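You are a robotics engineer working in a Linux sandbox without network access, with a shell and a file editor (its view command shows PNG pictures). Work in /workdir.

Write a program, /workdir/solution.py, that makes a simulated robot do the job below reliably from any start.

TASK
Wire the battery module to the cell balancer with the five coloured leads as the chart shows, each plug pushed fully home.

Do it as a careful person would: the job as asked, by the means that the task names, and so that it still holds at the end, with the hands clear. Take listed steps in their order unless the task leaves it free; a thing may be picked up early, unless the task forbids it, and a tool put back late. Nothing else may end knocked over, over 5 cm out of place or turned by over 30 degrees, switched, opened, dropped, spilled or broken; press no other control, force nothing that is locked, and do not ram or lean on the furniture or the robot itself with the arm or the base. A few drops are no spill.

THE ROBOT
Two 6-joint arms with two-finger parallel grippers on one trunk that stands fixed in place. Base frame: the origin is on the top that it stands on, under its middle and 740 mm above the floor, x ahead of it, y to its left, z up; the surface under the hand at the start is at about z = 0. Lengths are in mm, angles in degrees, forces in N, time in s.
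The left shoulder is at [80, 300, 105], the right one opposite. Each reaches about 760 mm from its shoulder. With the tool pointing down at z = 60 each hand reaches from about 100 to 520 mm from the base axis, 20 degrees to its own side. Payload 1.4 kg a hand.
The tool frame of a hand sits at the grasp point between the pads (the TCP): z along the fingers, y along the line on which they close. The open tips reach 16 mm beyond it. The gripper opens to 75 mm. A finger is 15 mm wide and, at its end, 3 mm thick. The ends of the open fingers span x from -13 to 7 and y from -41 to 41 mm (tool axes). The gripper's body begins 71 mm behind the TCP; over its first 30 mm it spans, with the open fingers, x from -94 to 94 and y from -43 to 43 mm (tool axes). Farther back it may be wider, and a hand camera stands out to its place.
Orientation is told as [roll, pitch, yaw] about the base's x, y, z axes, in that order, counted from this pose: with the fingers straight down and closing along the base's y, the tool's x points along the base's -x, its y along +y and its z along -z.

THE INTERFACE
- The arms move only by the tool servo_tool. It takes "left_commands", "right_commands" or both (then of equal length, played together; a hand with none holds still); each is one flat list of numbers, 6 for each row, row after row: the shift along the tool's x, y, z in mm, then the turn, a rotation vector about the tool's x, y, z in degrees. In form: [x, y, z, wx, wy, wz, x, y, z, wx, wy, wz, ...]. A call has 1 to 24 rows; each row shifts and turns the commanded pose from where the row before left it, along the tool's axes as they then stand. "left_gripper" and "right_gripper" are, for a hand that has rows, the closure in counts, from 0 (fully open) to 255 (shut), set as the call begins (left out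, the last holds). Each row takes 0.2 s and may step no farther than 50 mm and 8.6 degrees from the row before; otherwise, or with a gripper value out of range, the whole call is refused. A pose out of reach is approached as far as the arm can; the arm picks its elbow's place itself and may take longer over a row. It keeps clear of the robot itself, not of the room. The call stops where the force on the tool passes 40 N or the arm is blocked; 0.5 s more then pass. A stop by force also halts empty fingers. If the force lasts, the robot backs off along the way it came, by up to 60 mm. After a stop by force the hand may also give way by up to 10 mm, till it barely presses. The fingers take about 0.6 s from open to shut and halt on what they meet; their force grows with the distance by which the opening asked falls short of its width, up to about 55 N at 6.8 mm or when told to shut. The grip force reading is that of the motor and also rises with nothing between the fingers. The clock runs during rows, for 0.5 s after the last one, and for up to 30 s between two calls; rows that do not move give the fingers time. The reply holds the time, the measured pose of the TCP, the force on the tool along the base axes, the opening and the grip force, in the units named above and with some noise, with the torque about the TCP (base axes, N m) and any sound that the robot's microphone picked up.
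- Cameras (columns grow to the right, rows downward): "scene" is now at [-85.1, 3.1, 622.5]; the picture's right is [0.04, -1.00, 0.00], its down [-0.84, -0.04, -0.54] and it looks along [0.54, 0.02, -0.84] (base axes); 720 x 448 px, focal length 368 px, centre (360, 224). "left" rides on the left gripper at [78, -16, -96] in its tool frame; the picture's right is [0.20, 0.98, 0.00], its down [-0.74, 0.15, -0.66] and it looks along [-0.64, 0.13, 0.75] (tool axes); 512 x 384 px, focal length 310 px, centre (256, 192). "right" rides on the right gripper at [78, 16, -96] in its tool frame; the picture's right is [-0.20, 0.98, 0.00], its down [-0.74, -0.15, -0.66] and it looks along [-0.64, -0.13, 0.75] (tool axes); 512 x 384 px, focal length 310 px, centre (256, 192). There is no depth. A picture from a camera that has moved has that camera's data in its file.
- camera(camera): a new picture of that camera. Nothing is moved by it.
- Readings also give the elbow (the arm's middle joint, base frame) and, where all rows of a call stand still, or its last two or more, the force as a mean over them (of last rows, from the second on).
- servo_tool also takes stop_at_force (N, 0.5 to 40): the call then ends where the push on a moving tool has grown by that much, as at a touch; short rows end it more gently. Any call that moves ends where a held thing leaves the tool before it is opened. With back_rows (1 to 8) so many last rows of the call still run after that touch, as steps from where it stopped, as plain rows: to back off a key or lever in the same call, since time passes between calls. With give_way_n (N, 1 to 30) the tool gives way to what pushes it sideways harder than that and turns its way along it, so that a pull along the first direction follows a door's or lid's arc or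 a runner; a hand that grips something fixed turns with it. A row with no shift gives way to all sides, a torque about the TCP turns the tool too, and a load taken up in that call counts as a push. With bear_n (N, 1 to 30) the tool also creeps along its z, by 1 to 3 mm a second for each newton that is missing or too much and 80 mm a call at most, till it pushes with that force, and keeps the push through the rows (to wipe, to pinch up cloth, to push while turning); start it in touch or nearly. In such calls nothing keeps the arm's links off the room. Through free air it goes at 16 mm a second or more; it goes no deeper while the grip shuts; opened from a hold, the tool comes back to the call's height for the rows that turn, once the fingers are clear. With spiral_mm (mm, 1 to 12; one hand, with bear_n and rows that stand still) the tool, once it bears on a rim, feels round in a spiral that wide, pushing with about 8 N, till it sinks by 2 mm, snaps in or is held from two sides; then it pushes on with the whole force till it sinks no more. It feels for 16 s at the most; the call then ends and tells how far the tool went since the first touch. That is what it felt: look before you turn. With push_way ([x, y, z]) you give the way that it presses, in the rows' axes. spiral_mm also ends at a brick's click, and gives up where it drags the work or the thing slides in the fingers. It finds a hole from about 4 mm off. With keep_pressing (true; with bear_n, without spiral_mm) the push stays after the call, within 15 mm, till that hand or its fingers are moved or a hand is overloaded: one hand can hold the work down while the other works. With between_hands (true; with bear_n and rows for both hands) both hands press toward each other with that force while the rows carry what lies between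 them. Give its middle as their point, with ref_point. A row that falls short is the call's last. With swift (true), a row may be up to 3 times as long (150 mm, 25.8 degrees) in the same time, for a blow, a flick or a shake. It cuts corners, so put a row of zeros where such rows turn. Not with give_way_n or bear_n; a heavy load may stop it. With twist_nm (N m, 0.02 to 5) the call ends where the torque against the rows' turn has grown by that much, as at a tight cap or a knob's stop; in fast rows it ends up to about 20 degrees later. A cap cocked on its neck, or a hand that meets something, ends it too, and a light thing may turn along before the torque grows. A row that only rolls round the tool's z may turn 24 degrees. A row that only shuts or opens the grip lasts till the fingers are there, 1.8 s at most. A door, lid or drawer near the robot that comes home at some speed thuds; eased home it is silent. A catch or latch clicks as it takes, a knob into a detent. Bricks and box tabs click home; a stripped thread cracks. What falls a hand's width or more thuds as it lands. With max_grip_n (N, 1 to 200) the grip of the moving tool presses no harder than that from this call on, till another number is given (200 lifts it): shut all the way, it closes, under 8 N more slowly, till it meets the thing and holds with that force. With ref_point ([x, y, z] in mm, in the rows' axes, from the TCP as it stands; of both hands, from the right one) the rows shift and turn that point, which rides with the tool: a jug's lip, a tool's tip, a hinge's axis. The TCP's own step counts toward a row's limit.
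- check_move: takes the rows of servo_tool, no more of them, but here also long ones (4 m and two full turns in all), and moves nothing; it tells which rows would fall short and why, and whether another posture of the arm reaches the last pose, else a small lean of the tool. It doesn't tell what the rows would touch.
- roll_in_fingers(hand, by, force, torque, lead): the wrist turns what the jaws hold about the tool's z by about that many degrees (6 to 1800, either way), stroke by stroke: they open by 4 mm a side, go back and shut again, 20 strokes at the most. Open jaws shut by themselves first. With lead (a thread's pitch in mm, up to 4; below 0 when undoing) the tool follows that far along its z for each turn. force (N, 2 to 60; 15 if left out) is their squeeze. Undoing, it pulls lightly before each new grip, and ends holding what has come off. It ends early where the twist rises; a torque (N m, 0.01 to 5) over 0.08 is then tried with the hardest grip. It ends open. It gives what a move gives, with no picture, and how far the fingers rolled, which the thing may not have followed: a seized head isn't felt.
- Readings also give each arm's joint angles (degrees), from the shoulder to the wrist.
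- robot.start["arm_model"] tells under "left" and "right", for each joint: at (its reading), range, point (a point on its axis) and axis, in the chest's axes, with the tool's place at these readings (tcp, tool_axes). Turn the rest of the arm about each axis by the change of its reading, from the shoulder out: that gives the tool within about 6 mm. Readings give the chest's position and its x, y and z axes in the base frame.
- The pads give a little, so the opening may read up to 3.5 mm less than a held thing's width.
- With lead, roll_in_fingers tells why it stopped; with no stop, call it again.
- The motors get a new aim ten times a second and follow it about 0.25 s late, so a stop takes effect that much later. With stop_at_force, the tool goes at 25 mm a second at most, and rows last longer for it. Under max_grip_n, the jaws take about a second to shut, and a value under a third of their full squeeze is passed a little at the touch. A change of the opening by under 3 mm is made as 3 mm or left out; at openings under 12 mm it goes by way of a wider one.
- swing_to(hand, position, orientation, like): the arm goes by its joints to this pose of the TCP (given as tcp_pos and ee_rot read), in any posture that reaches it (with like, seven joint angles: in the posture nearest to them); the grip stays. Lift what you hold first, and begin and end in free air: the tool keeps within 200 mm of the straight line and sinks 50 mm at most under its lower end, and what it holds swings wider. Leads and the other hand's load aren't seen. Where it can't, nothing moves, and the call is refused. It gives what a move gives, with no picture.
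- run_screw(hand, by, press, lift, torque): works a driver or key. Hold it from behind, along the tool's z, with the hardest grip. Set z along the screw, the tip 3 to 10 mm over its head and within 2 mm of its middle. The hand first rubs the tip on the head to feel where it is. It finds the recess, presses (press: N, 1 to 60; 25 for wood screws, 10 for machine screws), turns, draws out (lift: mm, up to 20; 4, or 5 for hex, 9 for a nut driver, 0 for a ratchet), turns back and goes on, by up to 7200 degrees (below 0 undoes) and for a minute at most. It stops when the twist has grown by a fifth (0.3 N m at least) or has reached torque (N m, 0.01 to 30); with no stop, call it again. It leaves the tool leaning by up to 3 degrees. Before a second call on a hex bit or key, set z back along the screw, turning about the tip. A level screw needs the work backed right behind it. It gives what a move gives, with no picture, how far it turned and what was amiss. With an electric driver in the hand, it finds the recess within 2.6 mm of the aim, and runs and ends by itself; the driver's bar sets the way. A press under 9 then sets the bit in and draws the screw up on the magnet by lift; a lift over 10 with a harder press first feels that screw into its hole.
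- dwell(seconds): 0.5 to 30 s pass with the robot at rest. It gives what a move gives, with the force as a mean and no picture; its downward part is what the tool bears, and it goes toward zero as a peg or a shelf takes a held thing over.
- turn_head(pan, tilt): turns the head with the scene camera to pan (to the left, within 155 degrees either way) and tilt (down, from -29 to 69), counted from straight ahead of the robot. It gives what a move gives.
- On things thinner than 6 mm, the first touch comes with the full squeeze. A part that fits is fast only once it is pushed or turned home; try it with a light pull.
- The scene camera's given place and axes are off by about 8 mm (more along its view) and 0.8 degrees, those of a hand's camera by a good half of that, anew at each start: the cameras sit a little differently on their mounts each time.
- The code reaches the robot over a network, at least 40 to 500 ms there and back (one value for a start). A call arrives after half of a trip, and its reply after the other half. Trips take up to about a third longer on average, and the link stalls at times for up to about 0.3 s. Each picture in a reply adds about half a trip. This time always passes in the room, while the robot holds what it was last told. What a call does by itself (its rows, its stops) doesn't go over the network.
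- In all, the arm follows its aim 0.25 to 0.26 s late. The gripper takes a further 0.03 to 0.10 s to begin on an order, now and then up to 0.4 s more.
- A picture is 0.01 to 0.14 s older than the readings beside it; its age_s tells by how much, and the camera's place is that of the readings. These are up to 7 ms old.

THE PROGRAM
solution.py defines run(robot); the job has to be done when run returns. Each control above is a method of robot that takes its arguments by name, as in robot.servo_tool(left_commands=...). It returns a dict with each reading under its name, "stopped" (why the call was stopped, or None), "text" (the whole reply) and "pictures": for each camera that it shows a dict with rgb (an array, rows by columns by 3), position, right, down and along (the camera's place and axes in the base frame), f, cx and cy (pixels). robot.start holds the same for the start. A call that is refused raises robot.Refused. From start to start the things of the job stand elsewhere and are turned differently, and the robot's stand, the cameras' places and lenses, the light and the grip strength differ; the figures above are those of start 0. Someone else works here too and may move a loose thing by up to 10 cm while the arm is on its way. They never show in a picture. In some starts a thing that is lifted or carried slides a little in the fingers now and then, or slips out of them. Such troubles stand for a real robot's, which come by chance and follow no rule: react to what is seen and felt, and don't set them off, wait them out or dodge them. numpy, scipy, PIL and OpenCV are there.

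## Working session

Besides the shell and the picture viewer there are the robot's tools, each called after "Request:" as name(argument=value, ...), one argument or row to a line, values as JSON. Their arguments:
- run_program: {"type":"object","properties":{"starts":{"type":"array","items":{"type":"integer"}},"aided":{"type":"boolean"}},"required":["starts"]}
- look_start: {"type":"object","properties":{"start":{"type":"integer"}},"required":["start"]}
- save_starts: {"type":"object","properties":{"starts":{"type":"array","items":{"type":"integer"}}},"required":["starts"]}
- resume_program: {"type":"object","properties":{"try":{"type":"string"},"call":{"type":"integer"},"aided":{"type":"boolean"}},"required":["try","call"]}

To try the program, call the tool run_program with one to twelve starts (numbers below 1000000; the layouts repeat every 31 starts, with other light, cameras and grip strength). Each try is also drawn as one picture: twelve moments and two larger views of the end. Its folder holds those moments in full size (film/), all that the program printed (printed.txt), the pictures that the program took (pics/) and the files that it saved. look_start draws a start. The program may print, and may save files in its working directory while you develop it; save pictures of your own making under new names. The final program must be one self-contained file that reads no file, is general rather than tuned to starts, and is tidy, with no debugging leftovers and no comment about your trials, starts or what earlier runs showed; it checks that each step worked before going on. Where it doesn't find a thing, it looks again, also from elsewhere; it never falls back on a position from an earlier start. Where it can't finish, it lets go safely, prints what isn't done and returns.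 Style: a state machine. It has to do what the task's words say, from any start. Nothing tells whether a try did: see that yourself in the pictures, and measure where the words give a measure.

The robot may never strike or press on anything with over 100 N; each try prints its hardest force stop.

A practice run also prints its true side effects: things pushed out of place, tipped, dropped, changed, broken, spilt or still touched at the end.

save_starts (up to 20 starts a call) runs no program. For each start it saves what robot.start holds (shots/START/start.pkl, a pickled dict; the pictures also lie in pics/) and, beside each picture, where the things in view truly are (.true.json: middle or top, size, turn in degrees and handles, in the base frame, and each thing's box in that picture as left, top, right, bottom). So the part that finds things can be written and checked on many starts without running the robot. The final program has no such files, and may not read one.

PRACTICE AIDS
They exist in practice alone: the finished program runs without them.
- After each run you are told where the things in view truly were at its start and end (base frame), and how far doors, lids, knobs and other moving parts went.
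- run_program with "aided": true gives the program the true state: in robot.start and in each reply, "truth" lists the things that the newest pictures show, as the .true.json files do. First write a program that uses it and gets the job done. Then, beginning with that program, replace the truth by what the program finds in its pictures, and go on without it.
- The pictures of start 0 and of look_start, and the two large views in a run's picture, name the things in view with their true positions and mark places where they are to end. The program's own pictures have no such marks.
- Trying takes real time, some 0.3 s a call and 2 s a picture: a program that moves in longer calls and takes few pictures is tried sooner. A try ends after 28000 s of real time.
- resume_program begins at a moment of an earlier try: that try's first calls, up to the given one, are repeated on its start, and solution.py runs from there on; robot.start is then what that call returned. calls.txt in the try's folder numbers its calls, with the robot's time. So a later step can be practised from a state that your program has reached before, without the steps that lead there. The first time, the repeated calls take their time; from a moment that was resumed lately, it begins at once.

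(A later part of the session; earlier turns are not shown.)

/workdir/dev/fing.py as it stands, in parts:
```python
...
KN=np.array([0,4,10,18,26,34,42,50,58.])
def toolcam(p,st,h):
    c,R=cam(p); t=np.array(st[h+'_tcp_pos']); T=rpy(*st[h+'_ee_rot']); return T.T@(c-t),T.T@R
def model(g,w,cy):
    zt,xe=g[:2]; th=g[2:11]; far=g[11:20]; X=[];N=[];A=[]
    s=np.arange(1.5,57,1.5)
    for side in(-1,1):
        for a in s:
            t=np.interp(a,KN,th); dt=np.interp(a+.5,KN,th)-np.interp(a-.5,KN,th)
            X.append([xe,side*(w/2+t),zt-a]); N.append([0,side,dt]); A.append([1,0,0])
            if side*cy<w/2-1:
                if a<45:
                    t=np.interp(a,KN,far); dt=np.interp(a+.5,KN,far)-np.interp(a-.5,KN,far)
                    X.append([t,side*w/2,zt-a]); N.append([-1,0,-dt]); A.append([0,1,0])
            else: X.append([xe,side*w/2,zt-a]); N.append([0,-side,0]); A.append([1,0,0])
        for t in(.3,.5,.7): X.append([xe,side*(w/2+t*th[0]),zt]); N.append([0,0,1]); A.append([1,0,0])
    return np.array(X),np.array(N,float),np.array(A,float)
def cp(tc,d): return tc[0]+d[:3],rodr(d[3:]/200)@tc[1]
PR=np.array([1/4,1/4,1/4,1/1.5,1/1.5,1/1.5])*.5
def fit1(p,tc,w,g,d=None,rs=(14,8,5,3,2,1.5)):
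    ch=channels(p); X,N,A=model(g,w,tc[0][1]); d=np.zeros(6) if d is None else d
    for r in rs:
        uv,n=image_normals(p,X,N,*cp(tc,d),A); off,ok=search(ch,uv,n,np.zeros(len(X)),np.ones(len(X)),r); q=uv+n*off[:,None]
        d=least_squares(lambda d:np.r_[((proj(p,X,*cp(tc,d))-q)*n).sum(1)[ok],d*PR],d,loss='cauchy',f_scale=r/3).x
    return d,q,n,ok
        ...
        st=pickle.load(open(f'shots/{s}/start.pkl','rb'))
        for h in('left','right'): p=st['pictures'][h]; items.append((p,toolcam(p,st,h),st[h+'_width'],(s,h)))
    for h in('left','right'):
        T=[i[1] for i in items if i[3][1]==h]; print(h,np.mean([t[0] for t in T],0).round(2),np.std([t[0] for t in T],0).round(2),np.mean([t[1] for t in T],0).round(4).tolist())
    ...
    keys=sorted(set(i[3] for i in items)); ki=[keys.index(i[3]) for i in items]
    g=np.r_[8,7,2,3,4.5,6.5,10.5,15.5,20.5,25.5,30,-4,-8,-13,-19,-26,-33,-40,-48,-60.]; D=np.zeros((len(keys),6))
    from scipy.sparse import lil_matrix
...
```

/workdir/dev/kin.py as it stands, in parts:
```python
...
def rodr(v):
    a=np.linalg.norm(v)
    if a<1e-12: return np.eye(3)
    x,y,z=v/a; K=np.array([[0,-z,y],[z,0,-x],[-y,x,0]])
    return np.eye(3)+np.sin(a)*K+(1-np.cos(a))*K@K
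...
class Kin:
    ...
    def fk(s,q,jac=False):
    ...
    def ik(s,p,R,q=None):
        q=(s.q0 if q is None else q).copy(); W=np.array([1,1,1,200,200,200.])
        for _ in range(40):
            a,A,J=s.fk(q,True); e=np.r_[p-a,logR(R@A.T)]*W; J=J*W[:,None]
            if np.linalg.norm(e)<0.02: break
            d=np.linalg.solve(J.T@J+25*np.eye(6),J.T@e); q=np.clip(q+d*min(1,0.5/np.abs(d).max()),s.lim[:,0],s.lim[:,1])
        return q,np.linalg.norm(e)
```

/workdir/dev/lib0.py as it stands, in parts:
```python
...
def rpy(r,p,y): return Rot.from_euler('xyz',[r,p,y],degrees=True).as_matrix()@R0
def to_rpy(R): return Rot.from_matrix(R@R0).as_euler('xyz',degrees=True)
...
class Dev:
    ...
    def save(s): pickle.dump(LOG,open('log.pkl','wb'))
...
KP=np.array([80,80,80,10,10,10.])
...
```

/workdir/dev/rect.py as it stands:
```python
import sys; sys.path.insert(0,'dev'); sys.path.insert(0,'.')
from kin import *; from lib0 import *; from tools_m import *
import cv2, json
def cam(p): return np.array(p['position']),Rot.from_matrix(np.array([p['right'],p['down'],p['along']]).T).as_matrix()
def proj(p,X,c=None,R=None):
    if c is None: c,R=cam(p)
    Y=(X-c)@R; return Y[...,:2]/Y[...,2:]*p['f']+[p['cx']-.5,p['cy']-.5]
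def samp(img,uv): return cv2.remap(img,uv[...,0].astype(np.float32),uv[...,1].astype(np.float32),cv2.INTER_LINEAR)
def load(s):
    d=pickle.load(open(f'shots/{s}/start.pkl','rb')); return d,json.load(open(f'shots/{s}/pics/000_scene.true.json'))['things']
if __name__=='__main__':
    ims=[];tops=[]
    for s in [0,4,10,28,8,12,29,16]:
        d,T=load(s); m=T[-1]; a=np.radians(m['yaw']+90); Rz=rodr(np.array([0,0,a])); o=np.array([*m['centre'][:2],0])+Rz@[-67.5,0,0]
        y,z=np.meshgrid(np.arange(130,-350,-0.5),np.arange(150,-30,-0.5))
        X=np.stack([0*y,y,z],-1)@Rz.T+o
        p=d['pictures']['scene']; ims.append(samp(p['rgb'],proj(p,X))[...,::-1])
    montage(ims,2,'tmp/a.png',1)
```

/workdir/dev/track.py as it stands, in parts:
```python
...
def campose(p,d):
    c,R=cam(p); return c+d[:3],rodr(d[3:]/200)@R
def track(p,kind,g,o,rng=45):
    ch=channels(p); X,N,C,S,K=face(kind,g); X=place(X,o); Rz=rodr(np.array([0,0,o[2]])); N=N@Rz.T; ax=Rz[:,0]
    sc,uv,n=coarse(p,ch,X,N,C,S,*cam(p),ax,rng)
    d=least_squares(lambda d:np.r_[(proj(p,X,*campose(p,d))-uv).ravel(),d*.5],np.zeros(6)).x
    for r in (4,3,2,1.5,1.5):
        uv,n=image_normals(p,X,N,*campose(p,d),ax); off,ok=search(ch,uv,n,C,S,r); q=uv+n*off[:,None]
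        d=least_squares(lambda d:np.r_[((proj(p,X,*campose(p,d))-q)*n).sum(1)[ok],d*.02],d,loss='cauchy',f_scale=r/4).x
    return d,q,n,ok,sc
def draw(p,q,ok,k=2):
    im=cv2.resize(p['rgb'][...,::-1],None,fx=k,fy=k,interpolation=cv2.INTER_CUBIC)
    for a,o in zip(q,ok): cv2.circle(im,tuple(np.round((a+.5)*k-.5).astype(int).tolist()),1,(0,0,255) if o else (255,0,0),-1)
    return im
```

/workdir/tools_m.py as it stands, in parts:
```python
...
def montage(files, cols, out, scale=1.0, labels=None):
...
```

```bash
cd /workdir; cat out.txt; sed -i '/^OUT=open/,/^def print/d' dev/lib0.py; cat > dev/quiet.py <<'E'
import builtins
OUT=open('out.txt','w')
def print(*a): builtins.print(*a,file=OUT,flush=True)
E
```

```text
left [ 78.32 -16.21 -96.54] [0.31 0.36 0.28] [[0.203, -0.7386, -0.6429], [0.9792, 0.153, 0.1334], [-0.0001, -0.6566, 0.7543]]
right [ 78.28  16.42 -95.53] [0.48 0.33 0.22] [[-0.2029, -0.7387, -0.6428], [0.9792, -0.1531, -0.1331], [-0.0001, -0.6565, 0.7544]]
[  8.    7.    1.5   2.8   4.6   6.9  10.9  15.8  20.5  25.3  29.9  -7.4  -9.8 -13.9 -18.7 -22.7 -27.3 -35.6 -41.7 -60. ] 0.28
[  8.    7.    1.6   2.7   4.6   6.9  10.8  15.8  20.5  25.2  29.8  -6.9  -9.6 -13.9 -18.8 -22.8 -27.1 -31.  -38.8 -60. ] 0.21
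[  8.1   7.    1.5   2.7   4.6   6.9  10.7  15.7  20.4  25.1  29.8  -6.6  -9.2 -13.5 -18.5 -22.5 -26.9 -31.3 -35.3 -60. ] 0.22
[  8.1   6.9   1.4   2.7   4.5   6.9  10.7  15.7  20.4  25.1  29.8  -6.3  -9.  -13.3 -18.4 -22.5 -27.  -31.4 -35.7 -60. ] 0.13
[  8.1   6.9   1.4   2.7   4.5   6.9  10.7  15.7  20.4  25.1  29.8  -6.2  -8.9 -13.3 -18.4 -22.5 -27.  -31.5 -35.9 -60. ] 0.12
left [ 14.1   -2.83  11.9   -5.34 -32.92  -0.74] [4.3  3.95 4.24 1.71 2.27 1.98] [21.7 11.4 20.6  8.6 41.8  7.2]
right [ 14.03   2.    10.84   5.24 -32.78   1.55] [5.31 4.08 4.38 2.21 1.55 2.67] [22.8 16.5 21.2 14.1 36.1 11.2]
[[ 14.7   4.7  20.4  -5.  -41.8   0.4]
 [ 15.1  -2.8   9.5   4.  -35.    0.2]]
```

View /workdir/tmp/a.png

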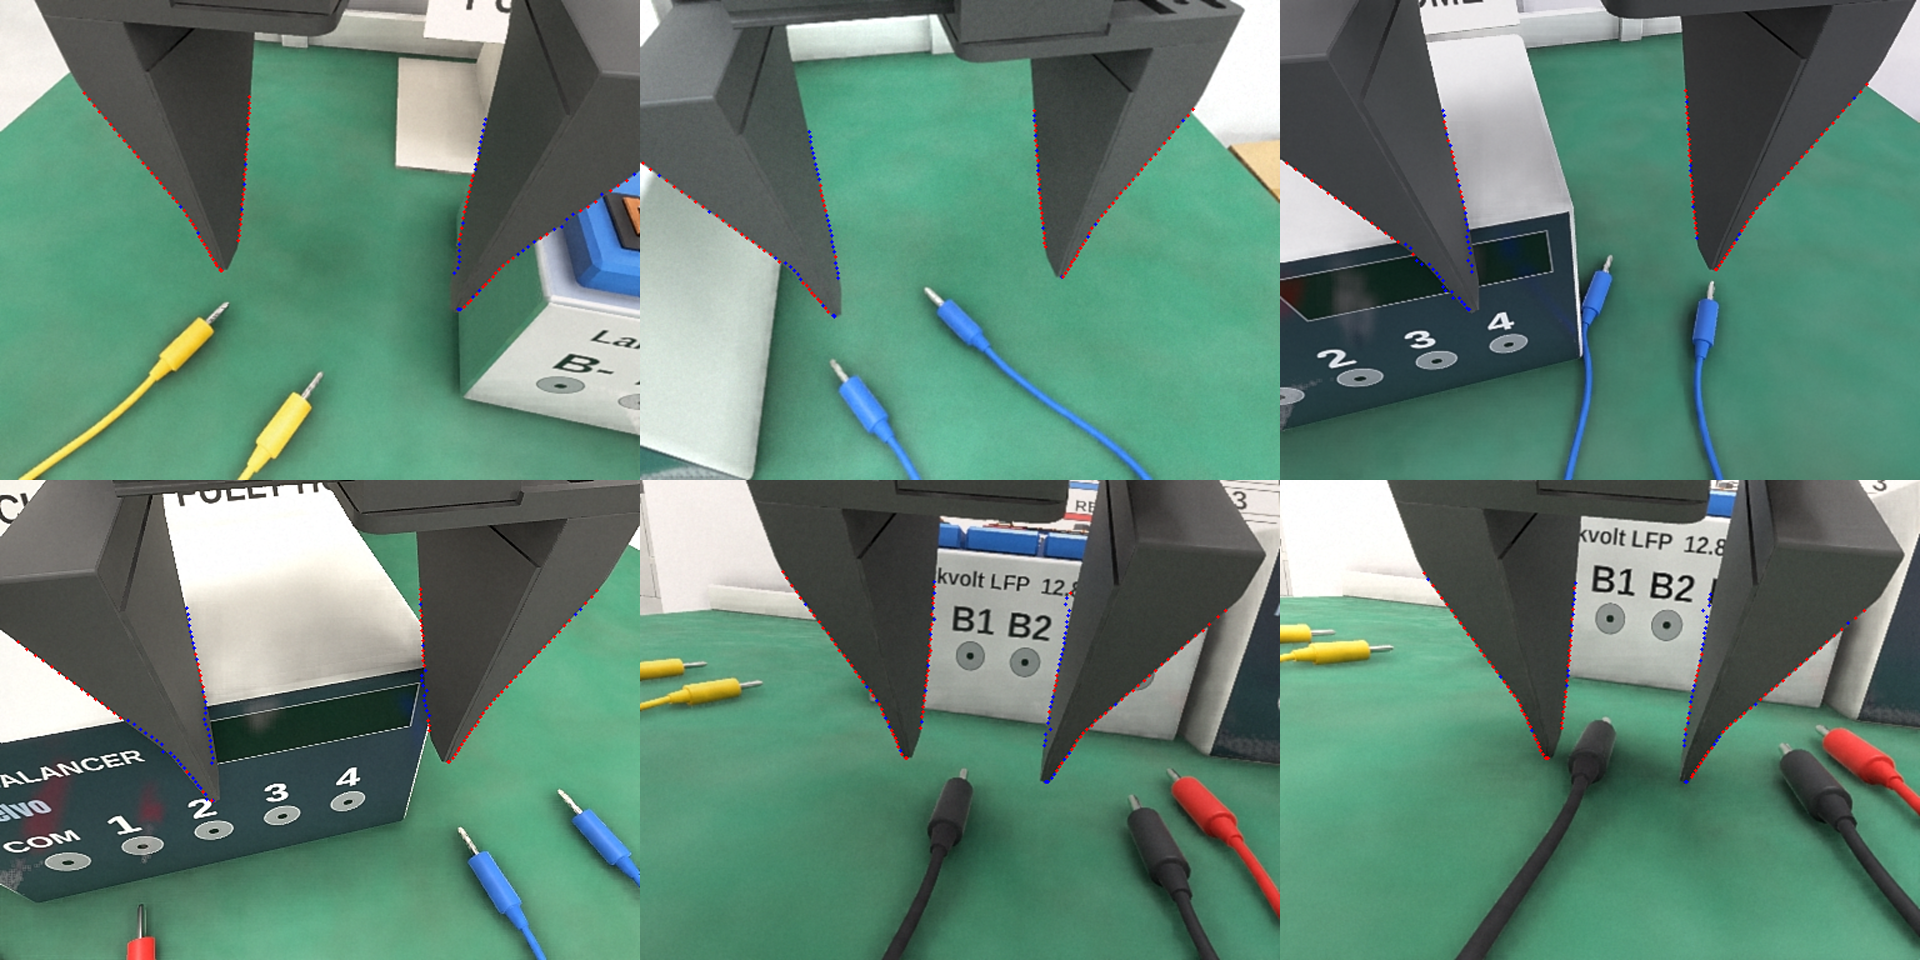

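```bash
cd /workdir; cat > dev/ba.py <<'E'
import numpy as np
def ba(fun,g,D,ki,gprior,dprior,scale,iters=6):
    """fun(g,Drows)->list of residual arrays per item"""
    g0=g.copy(); ng=len(g); nd=D.shape[1]
    for it in range(iters):
        r=fun(g,D[ki]); own=np.concatenate([np.full(len(a),k) for a,k in zip(r,ki)]); r=np.concatenate(r)
        J=np.zeros((len(r),ng+D.size))
        for j in range(ng): J[:,j]=(np.concatenate(fun(g+np.eye(ng)[j]*1e-3,D[ki]))-r)/1e-3
        for j in range(nd): J[np.arange(len(r)),ng+own*nd+j]=(np.concatenate(fun(g,D[ki]+np.eye(nd)[j]*1e-3))-r)/1e-3
        w=1/(1+(r/scale)**2); P=np.r_[np.ones(ng)*gprior,np.tile(dprior,len(D))]**2
        H=(J*w[:,None]).T@J+np.diag(P); s=-np.linalg.solve(H,J.T@(w*r)+P*np.r_[g-g0,D.ravel()])
        g=g+s[:ng]; D=D+s[ng:].reshape(D.shape)
    return g,D,np.median(np.abs(r))
E
python3 - <<'E'
s=open('/workdir/dev/fing.py').read()
s=s.replace("    return np.array(X),np.array(N,float),np.array(A,float)","    Q=rodr(np.array([0,g[20]/100,0])); o=np.array([xe,0,zt])\n    return (np.array(X)-o)@Q.T+o,np.array(N,float)@Q.T,np.array(A,float)@Q.T")
s=s.replace("np.interp(a,KN,far); dt","np.interp(a,KN,far)+xe; dt")
a=s.index("    g=np.r_[8,7,2"); b=s.index("    for h in('left','right'):\n        E=")
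s=s[:a]+'''    from ba import ba
    g=np.r_[7,10,1.4,2.7,4.5,6.9,10.7,15.7,20.4,25.1,29.8,np.array([-6.2,-8.9,-13.3,-18.4,-22.5,-27,-31.5,-35.9,-42])-7,16]; D=np.zeros((len(keys),6))
    for it in range(5):
        obs=[fit1(p,tc,w,g,D[k].copy(),(16,8,5,3) if it<3 else (3,2,1.5)) for (p,tc,w,_),k in zip(items,ki)]
        for o,k in zip(obs,ki): D[k]=o[0]
        def res(x,DD):
            M={}; out=[]
            for (p,tc,w,key),dd,(d,q,n,ok) in zip(items,DD,obs):
                kk=(round(w,1),key[1])
                if kk not in M: M[kk]=model(x,w,tc[0][1])[0]
                out.append(((proj(p,M[kk],*cp(tc,dd))-q)*n).sum(1)[ok])
            return out
        g,D,m=ba(res,g,D,ki,.05,PR,.6); print(g.round(2),m.round(2))
    np.save('tmp/fing.npy',g)
'''+s[b:]
open('/workdir/dev/fing.py','w').write(s)
E
time python3 dev/fing.py
```

```text
left [ 78.32 -16.21 -96.54] [0.31 0.36 0.28] [[0.203, -0.7386, -0.6429], [0.9792, 0.153, 0.1334], [-0.0001, -0.6566, 0.7543]]
right [ 78.28  16.42 -95.53] [0.48 0.33 0.22] [[-0.2029, -0.7387, -0.6428], [0.9792, -0.1531, -0.1331], [-0.0001, -0.6565, 0.7544]]
[ 13.42   7.32   2.18   2.73   3.73   4.49   5.39   8.46  11.55  14.52  17.41 -13.71 -17.67 -23.6  -29.84 -35.46 -41.71 -47.73 -53.48 -49.    -4.11] 0.16
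[ 13.09   7.51   2.1    2.62   3.38   4.42   5.22   7.51  10.4   13.15  15.95 -14.45 -18.5  -24.51 -30.72 -36.76 -42.88 -49.04 -55.15 -49.    -6.36] 0.14
[ 13.3    7.42   2.17   2.68   3.33   4.27   5.01   7.02   9.77  12.38  15.02 -14.45 -18.44 -24.61 -30.98 -37.18 -43.41 -49.69 -56.08 -49.    -7.84] 0.13
[ 13.42   7.37   2.21   2.72   3.36   4.29   5.04   6.98   9.73  12.33  14.97 -14.27 -18.28 -24.49 -30.86 -37.07 -43.32 -49.62 -55.92 -49.    -8.03] 0.1
[ 13.49   7.32   2.22   2.74   3.37   4.28   5.03   6.93   9.68  12.26  14.87 -14.13 -18.23 -24.44 -30.85 -37.07 -43.34 -49.63 -55.93 -49.    -8.18] 0.1
left [0.02 1.19 0.36 2.73 0.04 0.14] [3.2  2.62 4.49 1.08 1.21 1.09] [ 6.5  6.4 13.2  4.9  4.   2.5]
right [-0.02 -1.86 -0.36 -2.43 -0.05  0.72] [3.94 2.38 5.17 0.95 1.13 1.28] [ 8.9  5.7 13.   4.1  2.3  3.7]
[[-3.9  6.4  3.5  1.4  4.  -1.4]
 [ 0.5 -4.8 -1.8 -1.6 -1.8  1. ]]
real	0m17.937s
user	0m21.601s
sys	0m0.418s
```

```bash
cd /workdir; cat > dev/hull.py <<'E'
from fing import *
g=np.load('tmp/fing.npy')
L=pickle.load(open('runs/005_start0/log.pkl','rb')); st=L[0][1]; p=st['pictures']['right']; tc=toolcam(p,st,'right')
d=fit1(p,tc,74.9,g)[0]; mc,mR=cp(tc,d); print(d)
G=[34,38.6,9.4,1.8,204,121.3,0]; ims=[]
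for t,r in L:
    if t=='cam_right' and r['state']['time']<62:
        p=r['pictures']['right']; o=(366,-74,0.0)
        dd,q,n,ok,sc=track(p,'b',G,o,24); c,R=campose(p,dd); T=R@mR.T; tp=c-T@mc
        print(r['state']['time'],dd.round(1),ok.sum(),'tcp',(tp-[366,-74,0]).round(1),to_rpy(T).round(1),'edge',(T.T@([366,tp[1],121.3]-tp)).round(1),r['state']['right_contact_force'],r['state']['right_tcp_pos'])
        ims.append(draw(p,q,ok,1)[::-1,::-1])
montage(ims[:3],3,'tmp/a.png',1)
# stiffness
for h in('left','right'):
  K=Kin(st,h)
  for t,r in L[1:]:
    if 'time' in r and np.linalg.norm(r[h+'_contact_force'])>14 and not r['stopped']:
        q,_=K.ik(np.array(r[h+'_tcp_pos']),rpy(*r[h+'_ee_rot'])); qc,_=K.ik(*r['cmd'][h]); J=K.fk(q,True)[2]
        print(h,np.degrees(q-qc).round(1),(J[:3].T@np.array(r[h+'_contact_force'])/1000).round(2),(J.T@np.r_[np.array(r[h+'_contact_force'])/1000,r[h+'_wrist_torque']]).round(2),r[h+'_wrist_torque'])
E
python3 dev/hull.py
```

```text
[ 0.57655099 -5.064883   -1.78521233 -1.67331651 -1.84626922  0.70418993]
40.1 [ -2.6   1.3  -0.8 -12.8   3.7   3.7] 157 tcp [-37.8 -12.9  56. ] [ -5.1 -27.7   3.7] edge [-63.8  -6.  -39.9] [-13.8, -6.1, 6.8] [331.4, -92.2, 60.4]
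44.6 [ -1.3   1.5  -0.5 -12.    4.    3.6] 137 tcp [-45.  -18.7  56.7] [ -5.7 -23.2   5.5] edge [-66.6  -8.4 -41.1] [0.7, 1.5, 1.9] [318.4, -101.5, 60.2]
50.2 [ -6.1   1.9  -2.1 -12.1   5.8   5.5] 151 tcp [-35.9 -14.6  50.8] [ -3.9 -31.    3.6] edge [-67.   -5.1 -41.7] [-26.8, -4.1, 7.9] [336.7, -96.2, 57.5]
61.2 [ -3.   -0.1  -2.7 -12.8   5.1   3.9] 143 tcp [-27.9 -31.8  60.9] [ -6.2 -34.4   3.7] edge [-57.1  -5.4 -33.6] [-1.7, 0.8, 0.8] [331.7, -115.4, 63.6]
left [ 0.6 -2.8 -2.5  4.6  0.2 -0.2] [-0.15 -4.15 -3.82 -0.08  0.51 -0.13] [-0.01 -4.13 -3.8  -0.07  0.15 -0.11] [-0.23, 0.23, -0.14]
left [ 0.7 -4.2 -3.3  6.5 -1.   0.1] [ 0.75 -6.06 -5.38  0.05  0.13 -0.08] [ 0.63 -5.68 -5.    0.43  0.27 -0.14] [0.33, 0.21, 0.12]
left [ 0.7 -4.2 -3.3  6.5 -1.   0.1] [ 0.98 -5.67 -4.75  0.3  -0.06 -0.07] [ 0.84 -5.34 -4.41  0.63  0.07 -0.08] [0.28, 0.2, 0.14]
right [ 1.2 -2.  -0.5  4.5  0.1  0. ] [ 0.84 -2.34  0.69  2.03 -0.2  -0.21] [ 0.9  -3.47 -0.45  0.89  0.13 -0.02] [0.49, -1.09, 0.06]
right [ 1.3 -2.3  0.3  5.6  0.  -0. ] [ 1.21 -1.54  2.36  2.96 -0.44 -0.27] [ 1.29 -2.8   1.1   1.69  0.03 -0.11] [0.45, -1.3, 0.08]
right [ 1.8 -2.9  0.9  8.1 -0.   0.4] [ 1.42 -1.25  3.68  3.94 -0.58 -0.35] [ 1.44 -2.69  2.23  2.5  -0.09 -0.08] [0.57, -1.43, 0.02]
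right [ 2.5 -3.6  0.7 11.6 -0.7  0.3] [ 2.42 -2.63  3.54  4.71 -0.97 -0.36] [ 2.55 -4.62  1.54  2.72 -0.3  -0.09] [0.77, -1.99, 0.13]
right [ 3.3 -4.9  1.2 15.2 -1.5 -0. ] [ 3.52 -3.67  4.13  5.88 -1.43 -0.39] [ 3.72 -6.28  1.52  3.27 -0.55 -0.1 ] [0.97, -2.63, 0.2]
right [ 2.  -1.2  0.7 10.5 -3.3 -1.7] [ 3.16 -2.82  1.51  2.9  -1.23 -0.11] [ 3.53 -4.37 -0.04  1.35 -0.64 -0.22] [0.42, -1.71, 0.37]
right [ 2.6 -1.3  1.6 12.5 -4.4 -1.5] [ 3.58 -2.27  3.23  3.97 -1.45 -0.19] [ 3.96 -4.09  1.41  2.15 -0.69 -0.28] [0.47, -2.04, 0.38]
right [ 3.1 -1.3  2.4 16.1 -6.4 -1.5] [ 4.33 -1.47  4.57  4.6  -1.86 -0.18] [ 4.76 -3.36  2.67  2.71 -1.08 -0.3 ] [0.47, -2.13, 0.43]
right [ 3.8 -1.3  3.6 20.3 -8.6 -1.8] [ 5.38 -1.27  6.17  5.77 -2.33 -0.22] [ 5.98 -3.67  3.77  3.37 -1.39 -0.37] [0.62, -2.69, 0.6]
right [ 0.7 -3.4  1.2  6.1  2.1 -0.9] [ 0.87 -2.07  3.96  4.42 -0.08 -0.52] [ 1.05 -3.75  2.28  2.74  0.25 -0.19] [0.76, -1.57, 0.18]
```

```bash
cd /workdir
cat > dev/col.py <<'E'
from track import *
np.set_printoptions(suppress=True,linewidth=170)
S={};ims=[]
for s in range(40):
    d=pickle.load(open(f'shots/{s}/start.pkl','rb'))
    for c in('scene','left','right'):
        p=d['pictures'][c]; rgb=p['rgb'].astype(float); g=(rgb[...,1]>1.25*rgb[...,0])&(rgb[...,1]>rgb[...,2]*1.05); tab=np.median(rgb[g],0)
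        S.setdefault((c=='scene','table'),[]).append(tab)
        for t in json.load(open(f'shots/{s}/pics/000_{c}.true.json'))['things']:
            if 'plug' not in t['name']: continue
            b=t['box']; m=3 if c=='scene' else 25
            w=rgb[max(0,b[1]-m):b[3]+m,max(0,b[0]-m):b[2]+m]; k=t['name'].split()[0]
            w=cv2.GaussianBlur(w,(0,0),.8 if c=='scene' else 2).reshape(-1,3)
            sc={'red':w[:,0]-w[:,1],'yellow':w[:,0]-w[:,2],'blue':w[:,2]-w[:,0],'white':w.min(1),'black':-w[:,1]}[k]
            S.setdefault((c=='scene',k),[]).append(np.r_[w[sc.argmax()],w[sc.argmax()]/tab[1]])
for k,v in sorted(S.items()): print(k,len(v),*[np.percentile(v,q,0).round(2)[-3:] for q in (3,50,97)],np.median(v,0)[:3].round())
for s in (2,9,16,23,29,5):
    d=pickle.load(open(f'shots/{s}/start.pkl','rb')); p=d['pictures']['scene']
    y,x=np.meshgrid(np.arange(420,-460,-1.),np.arange(560,100,-1.)); ims.append(samp(p['rgb'],proj(p,np.stack([x,y,0*x+6],-1)))[...,::-1])
montage(ims,2,'tmp/a.png',1)
E
python3 dev/col.py
```

```text
Traceback (most recent call last):
  File "/workdir/dev/col.py", line 11, in <module>
    b=t['box']; m=3 if c=='scene' else 25
      ~^^^^^^^
KeyError: 'box'
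```

View /workdir/tmp/a.png

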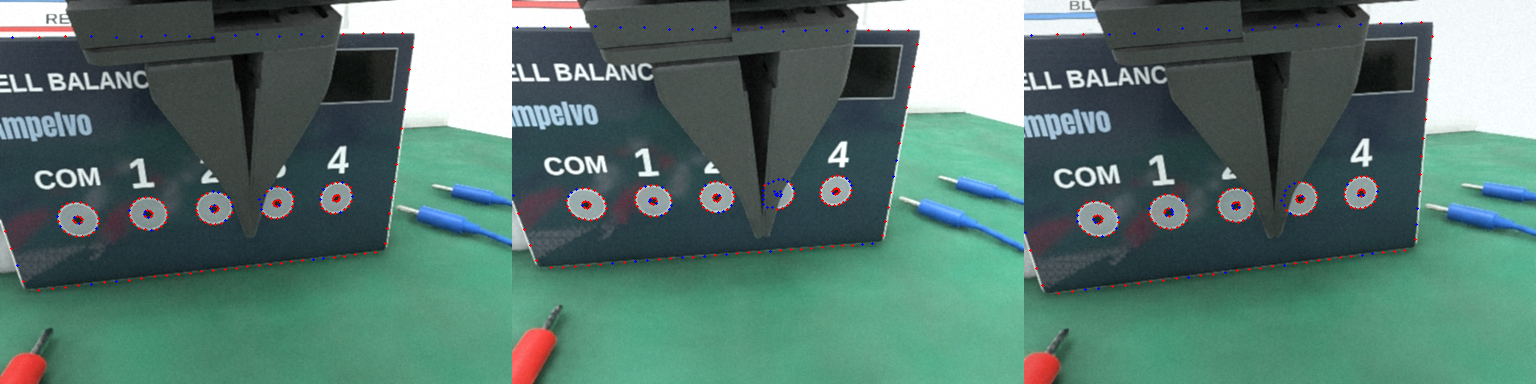

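```bash
cd /workdir && ls -la . dev runs && wc -l dev/*.py
```

```text
.:
total 52
drwxr-xr-x  8 agent agent 4096 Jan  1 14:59 .
drwxr-xr-x 22 root  root  4096 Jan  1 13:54 ..
drwxr-xr-x  2 agent agent 4096 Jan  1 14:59 dev
-rw-r--r--  1 agent agent 1199 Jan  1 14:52 out.txt
drwxr-xr-x  2 agent agent 4096 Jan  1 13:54 pics
drwxr-xr-x  6 agent agent 4096 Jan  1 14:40 runs
drwxr-xr-x 42 agent agent 4096 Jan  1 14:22 shots
-rw-r--r--  1 agent agent 7035 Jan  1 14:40 solution.py
drwxr-xr-x  3 agent agent 4096 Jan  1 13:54 start0
drwxr-xr-x  2 agent agent 4096 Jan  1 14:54 tmp
-rw-r--r--  1 agent agent  661 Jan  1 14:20 tools_m.py

dev:
total 76
drwxr-xr-x 2 agent agent 4096 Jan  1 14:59 .
drwxr-xr-x 8 agent agent 4096 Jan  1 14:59 ..
-rw-r--r-- 1 agent agent  813 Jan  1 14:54 ba.py
-rw-r--r-- 1 agent agent 1887 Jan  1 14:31 calib1.py
-rw-r--r-- 1 agent agent 1380 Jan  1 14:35 calib2.py
-rw-r--r-- 1 agent agent 1351 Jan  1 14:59 col.py
-rw-r--r-- 1 agent agent 1274 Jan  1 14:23 e1.py
-rw-r--r-- 1 agent agent 1220 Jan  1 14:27 e2.py
-rw-r--r-- 1 agent agent 1477 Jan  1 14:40 e3.py
-rw-r--r-- 1 agent agent 3441 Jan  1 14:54 fing.py
-rw-r--r-- 1 agent agent 1204 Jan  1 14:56 hull.py
-rw-r--r-- 1 agent agent 1510 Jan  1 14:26 kin.py
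-rw-r--r-- 1 agent agent 3954 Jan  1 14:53 lib0.py
-rw-r--r-- 1 agent agent 1127 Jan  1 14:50 prof.py
-rw-r--r-- 1 agent agent  743 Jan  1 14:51 prof2.py
-rw-r--r-- 1 agent agent   94 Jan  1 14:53 quiet.py
-rw-r--r-- 1 agent agent 1086 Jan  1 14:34 rect.py
-rw-r--r-- 1 agent agent 1340 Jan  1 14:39 stiff.py
-rw-r--r-- 1 agent agent 3598 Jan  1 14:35 track.py

runs:
total 24
drwxr-xr-x 6 agent agent 4096 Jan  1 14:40 .
drwxr-xr-x 8 agent agent 4096 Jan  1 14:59 ..
drwxr-xr-x 4 agent agent 4096 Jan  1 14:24 003_start0
drwxr-xr-x 4 agent agent 4096 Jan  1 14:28 004_start0
drwxr-xr-x 4 agent agent 4096 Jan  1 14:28 004_start4
drwxr-xr-x 4 agent agent 4096 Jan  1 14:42 005_start0
   13 dev/ba.py
   28 dev/calib1.py
   22 dev/calib2.py
   20 dev/col.py
   32 dev/e1.py
   22 dev/e2.py
   34 dev/e3.py
   57 dev/fing.py
   19 dev/hull.py
   31 dev/kin.py
   68 dev/lib0.py
   19 dev/prof.py
   11 dev/prof2.py
    3 dev/quiet.py
   18 dev/rect.py
   20 dev/stiff.py
   61 dev/track.py
  478 total
```

```bash
cd /workdir && cat dev/kin.py dev/lib0.py dev/quiet.py dev/rect.py dev/e3.py tools_m.py
```

```text
import numpy as np
from scipy.spatial.transform import Rotation as Rot
def rodr(v):
    a=np.linalg.norm(v)
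    if a<1e-12: return np.eye(3)
    x,y,z=v/a; K=np.array([[0,-z,y],[z,0,-x],[-y,x,0]])
    return np.eye(3)+np.sin(a)*K+(1-np.cos(a))*K@K
def logR(R): return Rot.from_matrix(R).as_rotvec()
class Kin:
    J=[0,1,3,4,5,6]
    def __init__(s,start,h):
        m=start['arm_model'][h]; c=np.array(start['chest position'])
        s.q0=np.radians(m['at'])[s.J]; s.lim=np.radians(m['range'])[s.J]
        s.pt=np.array(m['point'])[s.J]+c; s.ax=np.array(m['axis'],float)[s.J]; s.ax/=np.linalg.norm(s.ax,axis=1)[:,None]
        s.p0=np.array(m['tcp'])+c; s.R0=Rot.from_matrix(np.array(m['tool_axes']).T).as_matrix()
    def fk(s,q,jac=False):
        R=np.eye(3); t=np.zeros(3); A=[];P=[]
        for i in range(6):
            A.append(R@s.ax[i]); P.append(R@s.pt[i]+t)
            Ri=rodr(s.ax[i]*(q[i]-s.q0[i])); t=t+R@(s.pt[i]-Ri@s.pt[i]); R=R@Ri
        p=R@s.p0+t
        if not jac: return p,R@s.R0
        A=np.array(A);P=np.array(P)
        return p,R@s.R0,np.vstack([np.cross(A,p-P).T,A.T])
    def ik(s,p,R,q=None):
        q=(s.q0 if q is None else q).copy(); W=np.array([1,1,1,200,200,200.])
        for _ in range(40):
            a,A,J=s.fk(q,True); e=np.r_[p-a,logR(R@A.T)]*W; J=J*W[:,None]
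            if np.linalg.norm(e)<0.02: break
            d=np.linalg.solve(J.T@J+25*np.eye(6),J.T@e); q=np.clip(q+d*min(1,0.5/np.abs(d).max()),s.lim[:,0],s.lim[:,1])
        return q,np.linalg.norm(e)
import numpy as np, pickle, time
from scipy.spatial.transform import Rotation as Rot
R0=np.diag([-1.,1,-1])
def rpy(r,p,y): return Rot.from_euler('xyz',[r,p,y],degrees=True).as_matrix()@R0
def to_rpy(R): return Rot.from_matrix(R@R0).as_euler('xyz',degrees=True)
LOG=[]
class Dev:
    def __init__(s,robot,start=None):
        s.r=robot; s.last=robot.start; LOG.append(('start',robot.start))
        s.cmd={h:s.pose(h) for h in ('left','right')}
        s.K={h:Kin(start or robot.start,h) for h in s.cmd}
    def pose(s,h): return np.array(s.last[h+'_tcp_pos'],float),rpy(*s.last[h+'_ee_rot'])
    def call(s,name,tag='',**k):
        r=getattr(s.r,name)(**k)
        if 'left_tcp_pos' in r: s.last=r
        r['cmd']=dict(s.cmd); r['state']={k:v for k,v in s.last.items() if k not in('pictures','state','truth')}
        LOG.append((tag or name,r)); return r
    def cam(s,c,tag=''):
        return s.call('camera',tag=tag or 'cam_'+c,camera=c)
    def rows(s,p0,R0_,p1,R1,step=30,ang=6,n=None):
        rv=Rot.from_matrix(R0_.T@R1).as_rotvec()
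        n=n or int(max(1,np.ceil(np.linalg.norm(p1-p0)/step),np.ceil(np.degrees(np.linalg.norm(rv))/ang)))
        out=[]
        for i in range(n):
            Ri=R0_@Rot.from_rotvec(rv*i/n).as_matrix()
            out.append(list(Ri.T@(p1-p0)/n)+list(np.degrees(rv)/n))
        return out
    def move(s,h,p,R,grip=None,step=30,hold=0,tag='',n=None,**k):
        p=np.array(p,float)
        q,e=s.K[h].ik(p,R)
        if e>1: print('UNREACHABLE',h,p,to_rpy(R)); return
        rows=s.rows(*s.cmd[h],p,R,step,n=n)+[[0]*6]*hold
        s.cmd[h]=(p,R)
        while rows:
            a={h+'_commands':[float(v) for r in rows[:24] for v in r]}
            if grip is not None: a[h+'_gripper']=int(grip)
            r=s.call('servo_tool',tag=tag,**a,**k); rows=rows[24:]
            if r['stopped']: break
        q,Q=s.pose(h)
        dq=np.array(r[h+'_joint angles'])[Kin.J]-np.degrees(s.K[h].ik(p,R)[0])
        print(tag,h[0],'t',r['time'],'at',q.round(1),to_rpy(Q).round(1),'err',(q-p).round(1),np.degrees(Rot.from_matrix(Q@R.T).as_rotvec()).round(1),'dq',dq.round(1),'F',r[h+'_contact_force'],'w',r[h+'_width'],r[h+'_finger_force'],r['stopped'] or '', 'REACH' if 'out of reach' in r['text'] else '')
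        if r['stopped'] and 'now the measured' in r['stopped']: s.cmd[h]=s.pose(h)
        return r
    def save(s): pickle.dump(LOG,open('log.pkl','wb'))
np.set_printoptions(suppress=True,linewidth=200)
KP=np.array([80,80,80,10,10,10.])
class Dev2(Dev):
    def __init__(s,robot):
        super().__init__(robot)
        b=np.radians([.3,.65,.7,.55,.45,.4]); s.lead={h:np.array([-b,b]) for h in s.cmd}
    def q(s,h): return s.K[h].ik(*s.pose(h),np.radians(s.last[h+'_joint angles'])[Kin.J])[0]
    def settle(s,h,p,R,n=5,tol=0.3,tag='settle',hold=1):
        p=np.array(p,float); K=s.K[h]; L=s.lead[h]
        for i in range(n):
            a,A=s.pose(h)
            if np.linalg.norm(a-p)<tol and np.degrees(np.linalg.norm(logR(A@R.T)))<.5: break
            q=s.q(h); qd=K.ik(p,R,q)[0]; e=qd-q; go=np.abs(e)>np.radians([.03,.04,.04,.06,.08,.15]); k=(e>0).astype(int); I=np.arange(6)
            qc=np.where(go,qd+L[k,I],q+L.mean(0))
            s.move(h,*K.fk(qc),tag=tag,hold=hold)
            q2=s.q(h); L[k[go],I[go]]=(qc-q2)[go]
            a,A=s.pose(h); print('   left over',(a-p).round(2),np.degrees(logR(A@R.T)).round(1),np.degrees(e).round(2),np.degrees(qd-q2).round(2))
    def push(s,h,p,R,F,tag='push',**k):
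        K=s.K[h]; qd=K.ik(np.array(p,float),R,s.q(h))[0]; J=K.fk(qd,True)[2]
        qc=qd+J[:3].T@np.array(F)/1000/KP+s.lead[h].mean(0)
        r=s.move(h,*K.fk(qc),tag=tag,step=12,hold=2,**k); a,A=s.pose(h)
        q=s.q(h); w=np.linalg.solve(K.fk(q,True)[2].T,KP*(qc-q-s.lead[h].mean(0))); 
        print('   F',F,'off',(a-p).round(1),np.degrees(logR(A@R.T)).round(1),'est',(w[:3]*1000).round(1),w[3:].round(2),'read',r[h+'_contact_force'],r[h+'_wrist_torque'])
        return r
import builtins
OUT=open('out.txt','w')
def print(*a): builtins.print(*a,file=OUT,flush=True)
import sys; sys.path.insert(0,'dev'); sys.path.insert(0,'.')
from kin import *; from lib0 import *; from tools_m import *
import cv2, json
def cam(p): return np.array(p['position']),Rot.from_matrix(np.array([p['right'],p['down'],p['along']]).T).as_matrix()
def proj(p,X,c=None,R=None):
    if c is None: c,R=cam(p)
    Y=(X-c)@R; return Y[...,:2]/Y[...,2:]*p['f']+[p['cx']-.5,p['cy']-.5]
def samp(img,uv): return cv2.remap(img,uv[...,0].astype(np.float32),uv[...,1].astype(np.float32),cv2.INTER_LINEAR)
def load(s):
    d=pickle.load(open(f'shots/{s}/start.pkl','rb')); return d,json.load(open(f'shots/{s}/pics/000_scene.true.json'))['things']
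if __name__=='__main__':
    ims=[];tops=[]
    for s in [0,4,10,28,8,12,29,16]:
        d,T=load(s); m=T[-1]; a=np.radians(m['yaw']+90); Rz=rodr(np.array([0,0,a])); o=np.array([*m['centre'][:2],0])+Rz@[-67.5,0,0]
        y,z=np.meshgrid(np.arange(130,-350,-0.5),np.arange(150,-30,-0.5))
        X=np.stack([0*y,y,z],-1)@Rz.T+o
        p=d['pictures']['scene']; ims.append(samp(p['rgb'],proj(p,X))[...,::-1])
    montage(ims,2,'tmp/a.png',1)
def run(robot):
    d=Dev2(robot)
    try:
        R=rpy(0,-30,0)
        d.move('left',[330,295,150],R)
        d.move('right',[330,-295,150],R,grip=255)
        d.move('right',[300,-90,120],R)
        d.move('right',[320,-90,60],R)
        c=np.array([320,-90,60.])
        for o in [(0,0,0),(1,0,0),(1,1,0),(1,1,-1),(3,-2,2),(15,0,0)]: d.settle('right',c+o,R)
        d.cam('right')
        for x in range(340,385,4):
            d.settle('right',[x,-90,60],R,n=1,tag='appr')
            if d.pose('right')[0][0]<x-2.5 and x>348: break
        d.cam('right')
        p,A=d.pose('right')
        for F in (3,6,10,15,20,25,30,15,0): 
            d.push('right',p,R,[F,0,0])
            if F in(10,30): d.cam('right')
        d.move('right',[280,-120,100],R)
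        # grasp
        d.move('left',[260,150,100],R,grip=110)
        Rg=rpy(-2.3,-31,-2.2)
        g=np.array([279-2.5-8,155-10+0.5,45]); d.move('left',g,Rg); d.settle('left',g,Rg,tol=1); d.cam('left')
        for z in (30,22,18,15,12,9):
            g[2]=z; d.settle('left',g,Rg,n=1,tag='down')
        d.cam('left')
        d.move('right',[260,-40,70],rpy(0,-40,80)); d.cam('right')
        p,A=d.pose('left'); d.settle('left',p+[0,0,1],A,n=1)
        d.move('left',*d.cmd['left'],grip=255,hold=4); d.cam('left'); d.cam('right')
        g[2]=50; d.move('left',g,Rg); d.cam('left'); d.cam('right')
        g=np.array([330,180,48.]); d.move('left',g,Rg); d.cam('left'); d.cam('right')
    finally:
        d.save()
import cv2, numpy as np, sys
def montage(files, cols, out, scale=1.0, labels=None):
    ims=[cv2.imread(f) if isinstance(f,str) else f for f in files]
    ims=[cv2.resize(i,None,fx=scale,fy=scale,interpolation=cv2.INTER_CUBIC if scale>1 else cv2.INTER_AREA) for i in ims]
    h=max(i.shape[0] for i in ims); w=max(i.shape[1] for i in ims)
    rows=(len(ims)+cols-1)//cols
    M=np.zeros((rows*h,cols*w,3),np.uint8)
    for k,i in enumerate(ims):
        i=i.copy()
        if labels: cv2.putText(i,str(labels[k]),(5,18),cv2.FONT_HERSHEY_SIMPLEX,0.55,(255,0,255),2)
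        M[k//cols*h:k//cols*h+i.shape[0],k%cols*w:k%cols*w+i.shape[1]]=i
    cv2.imwrite(out,M)
```

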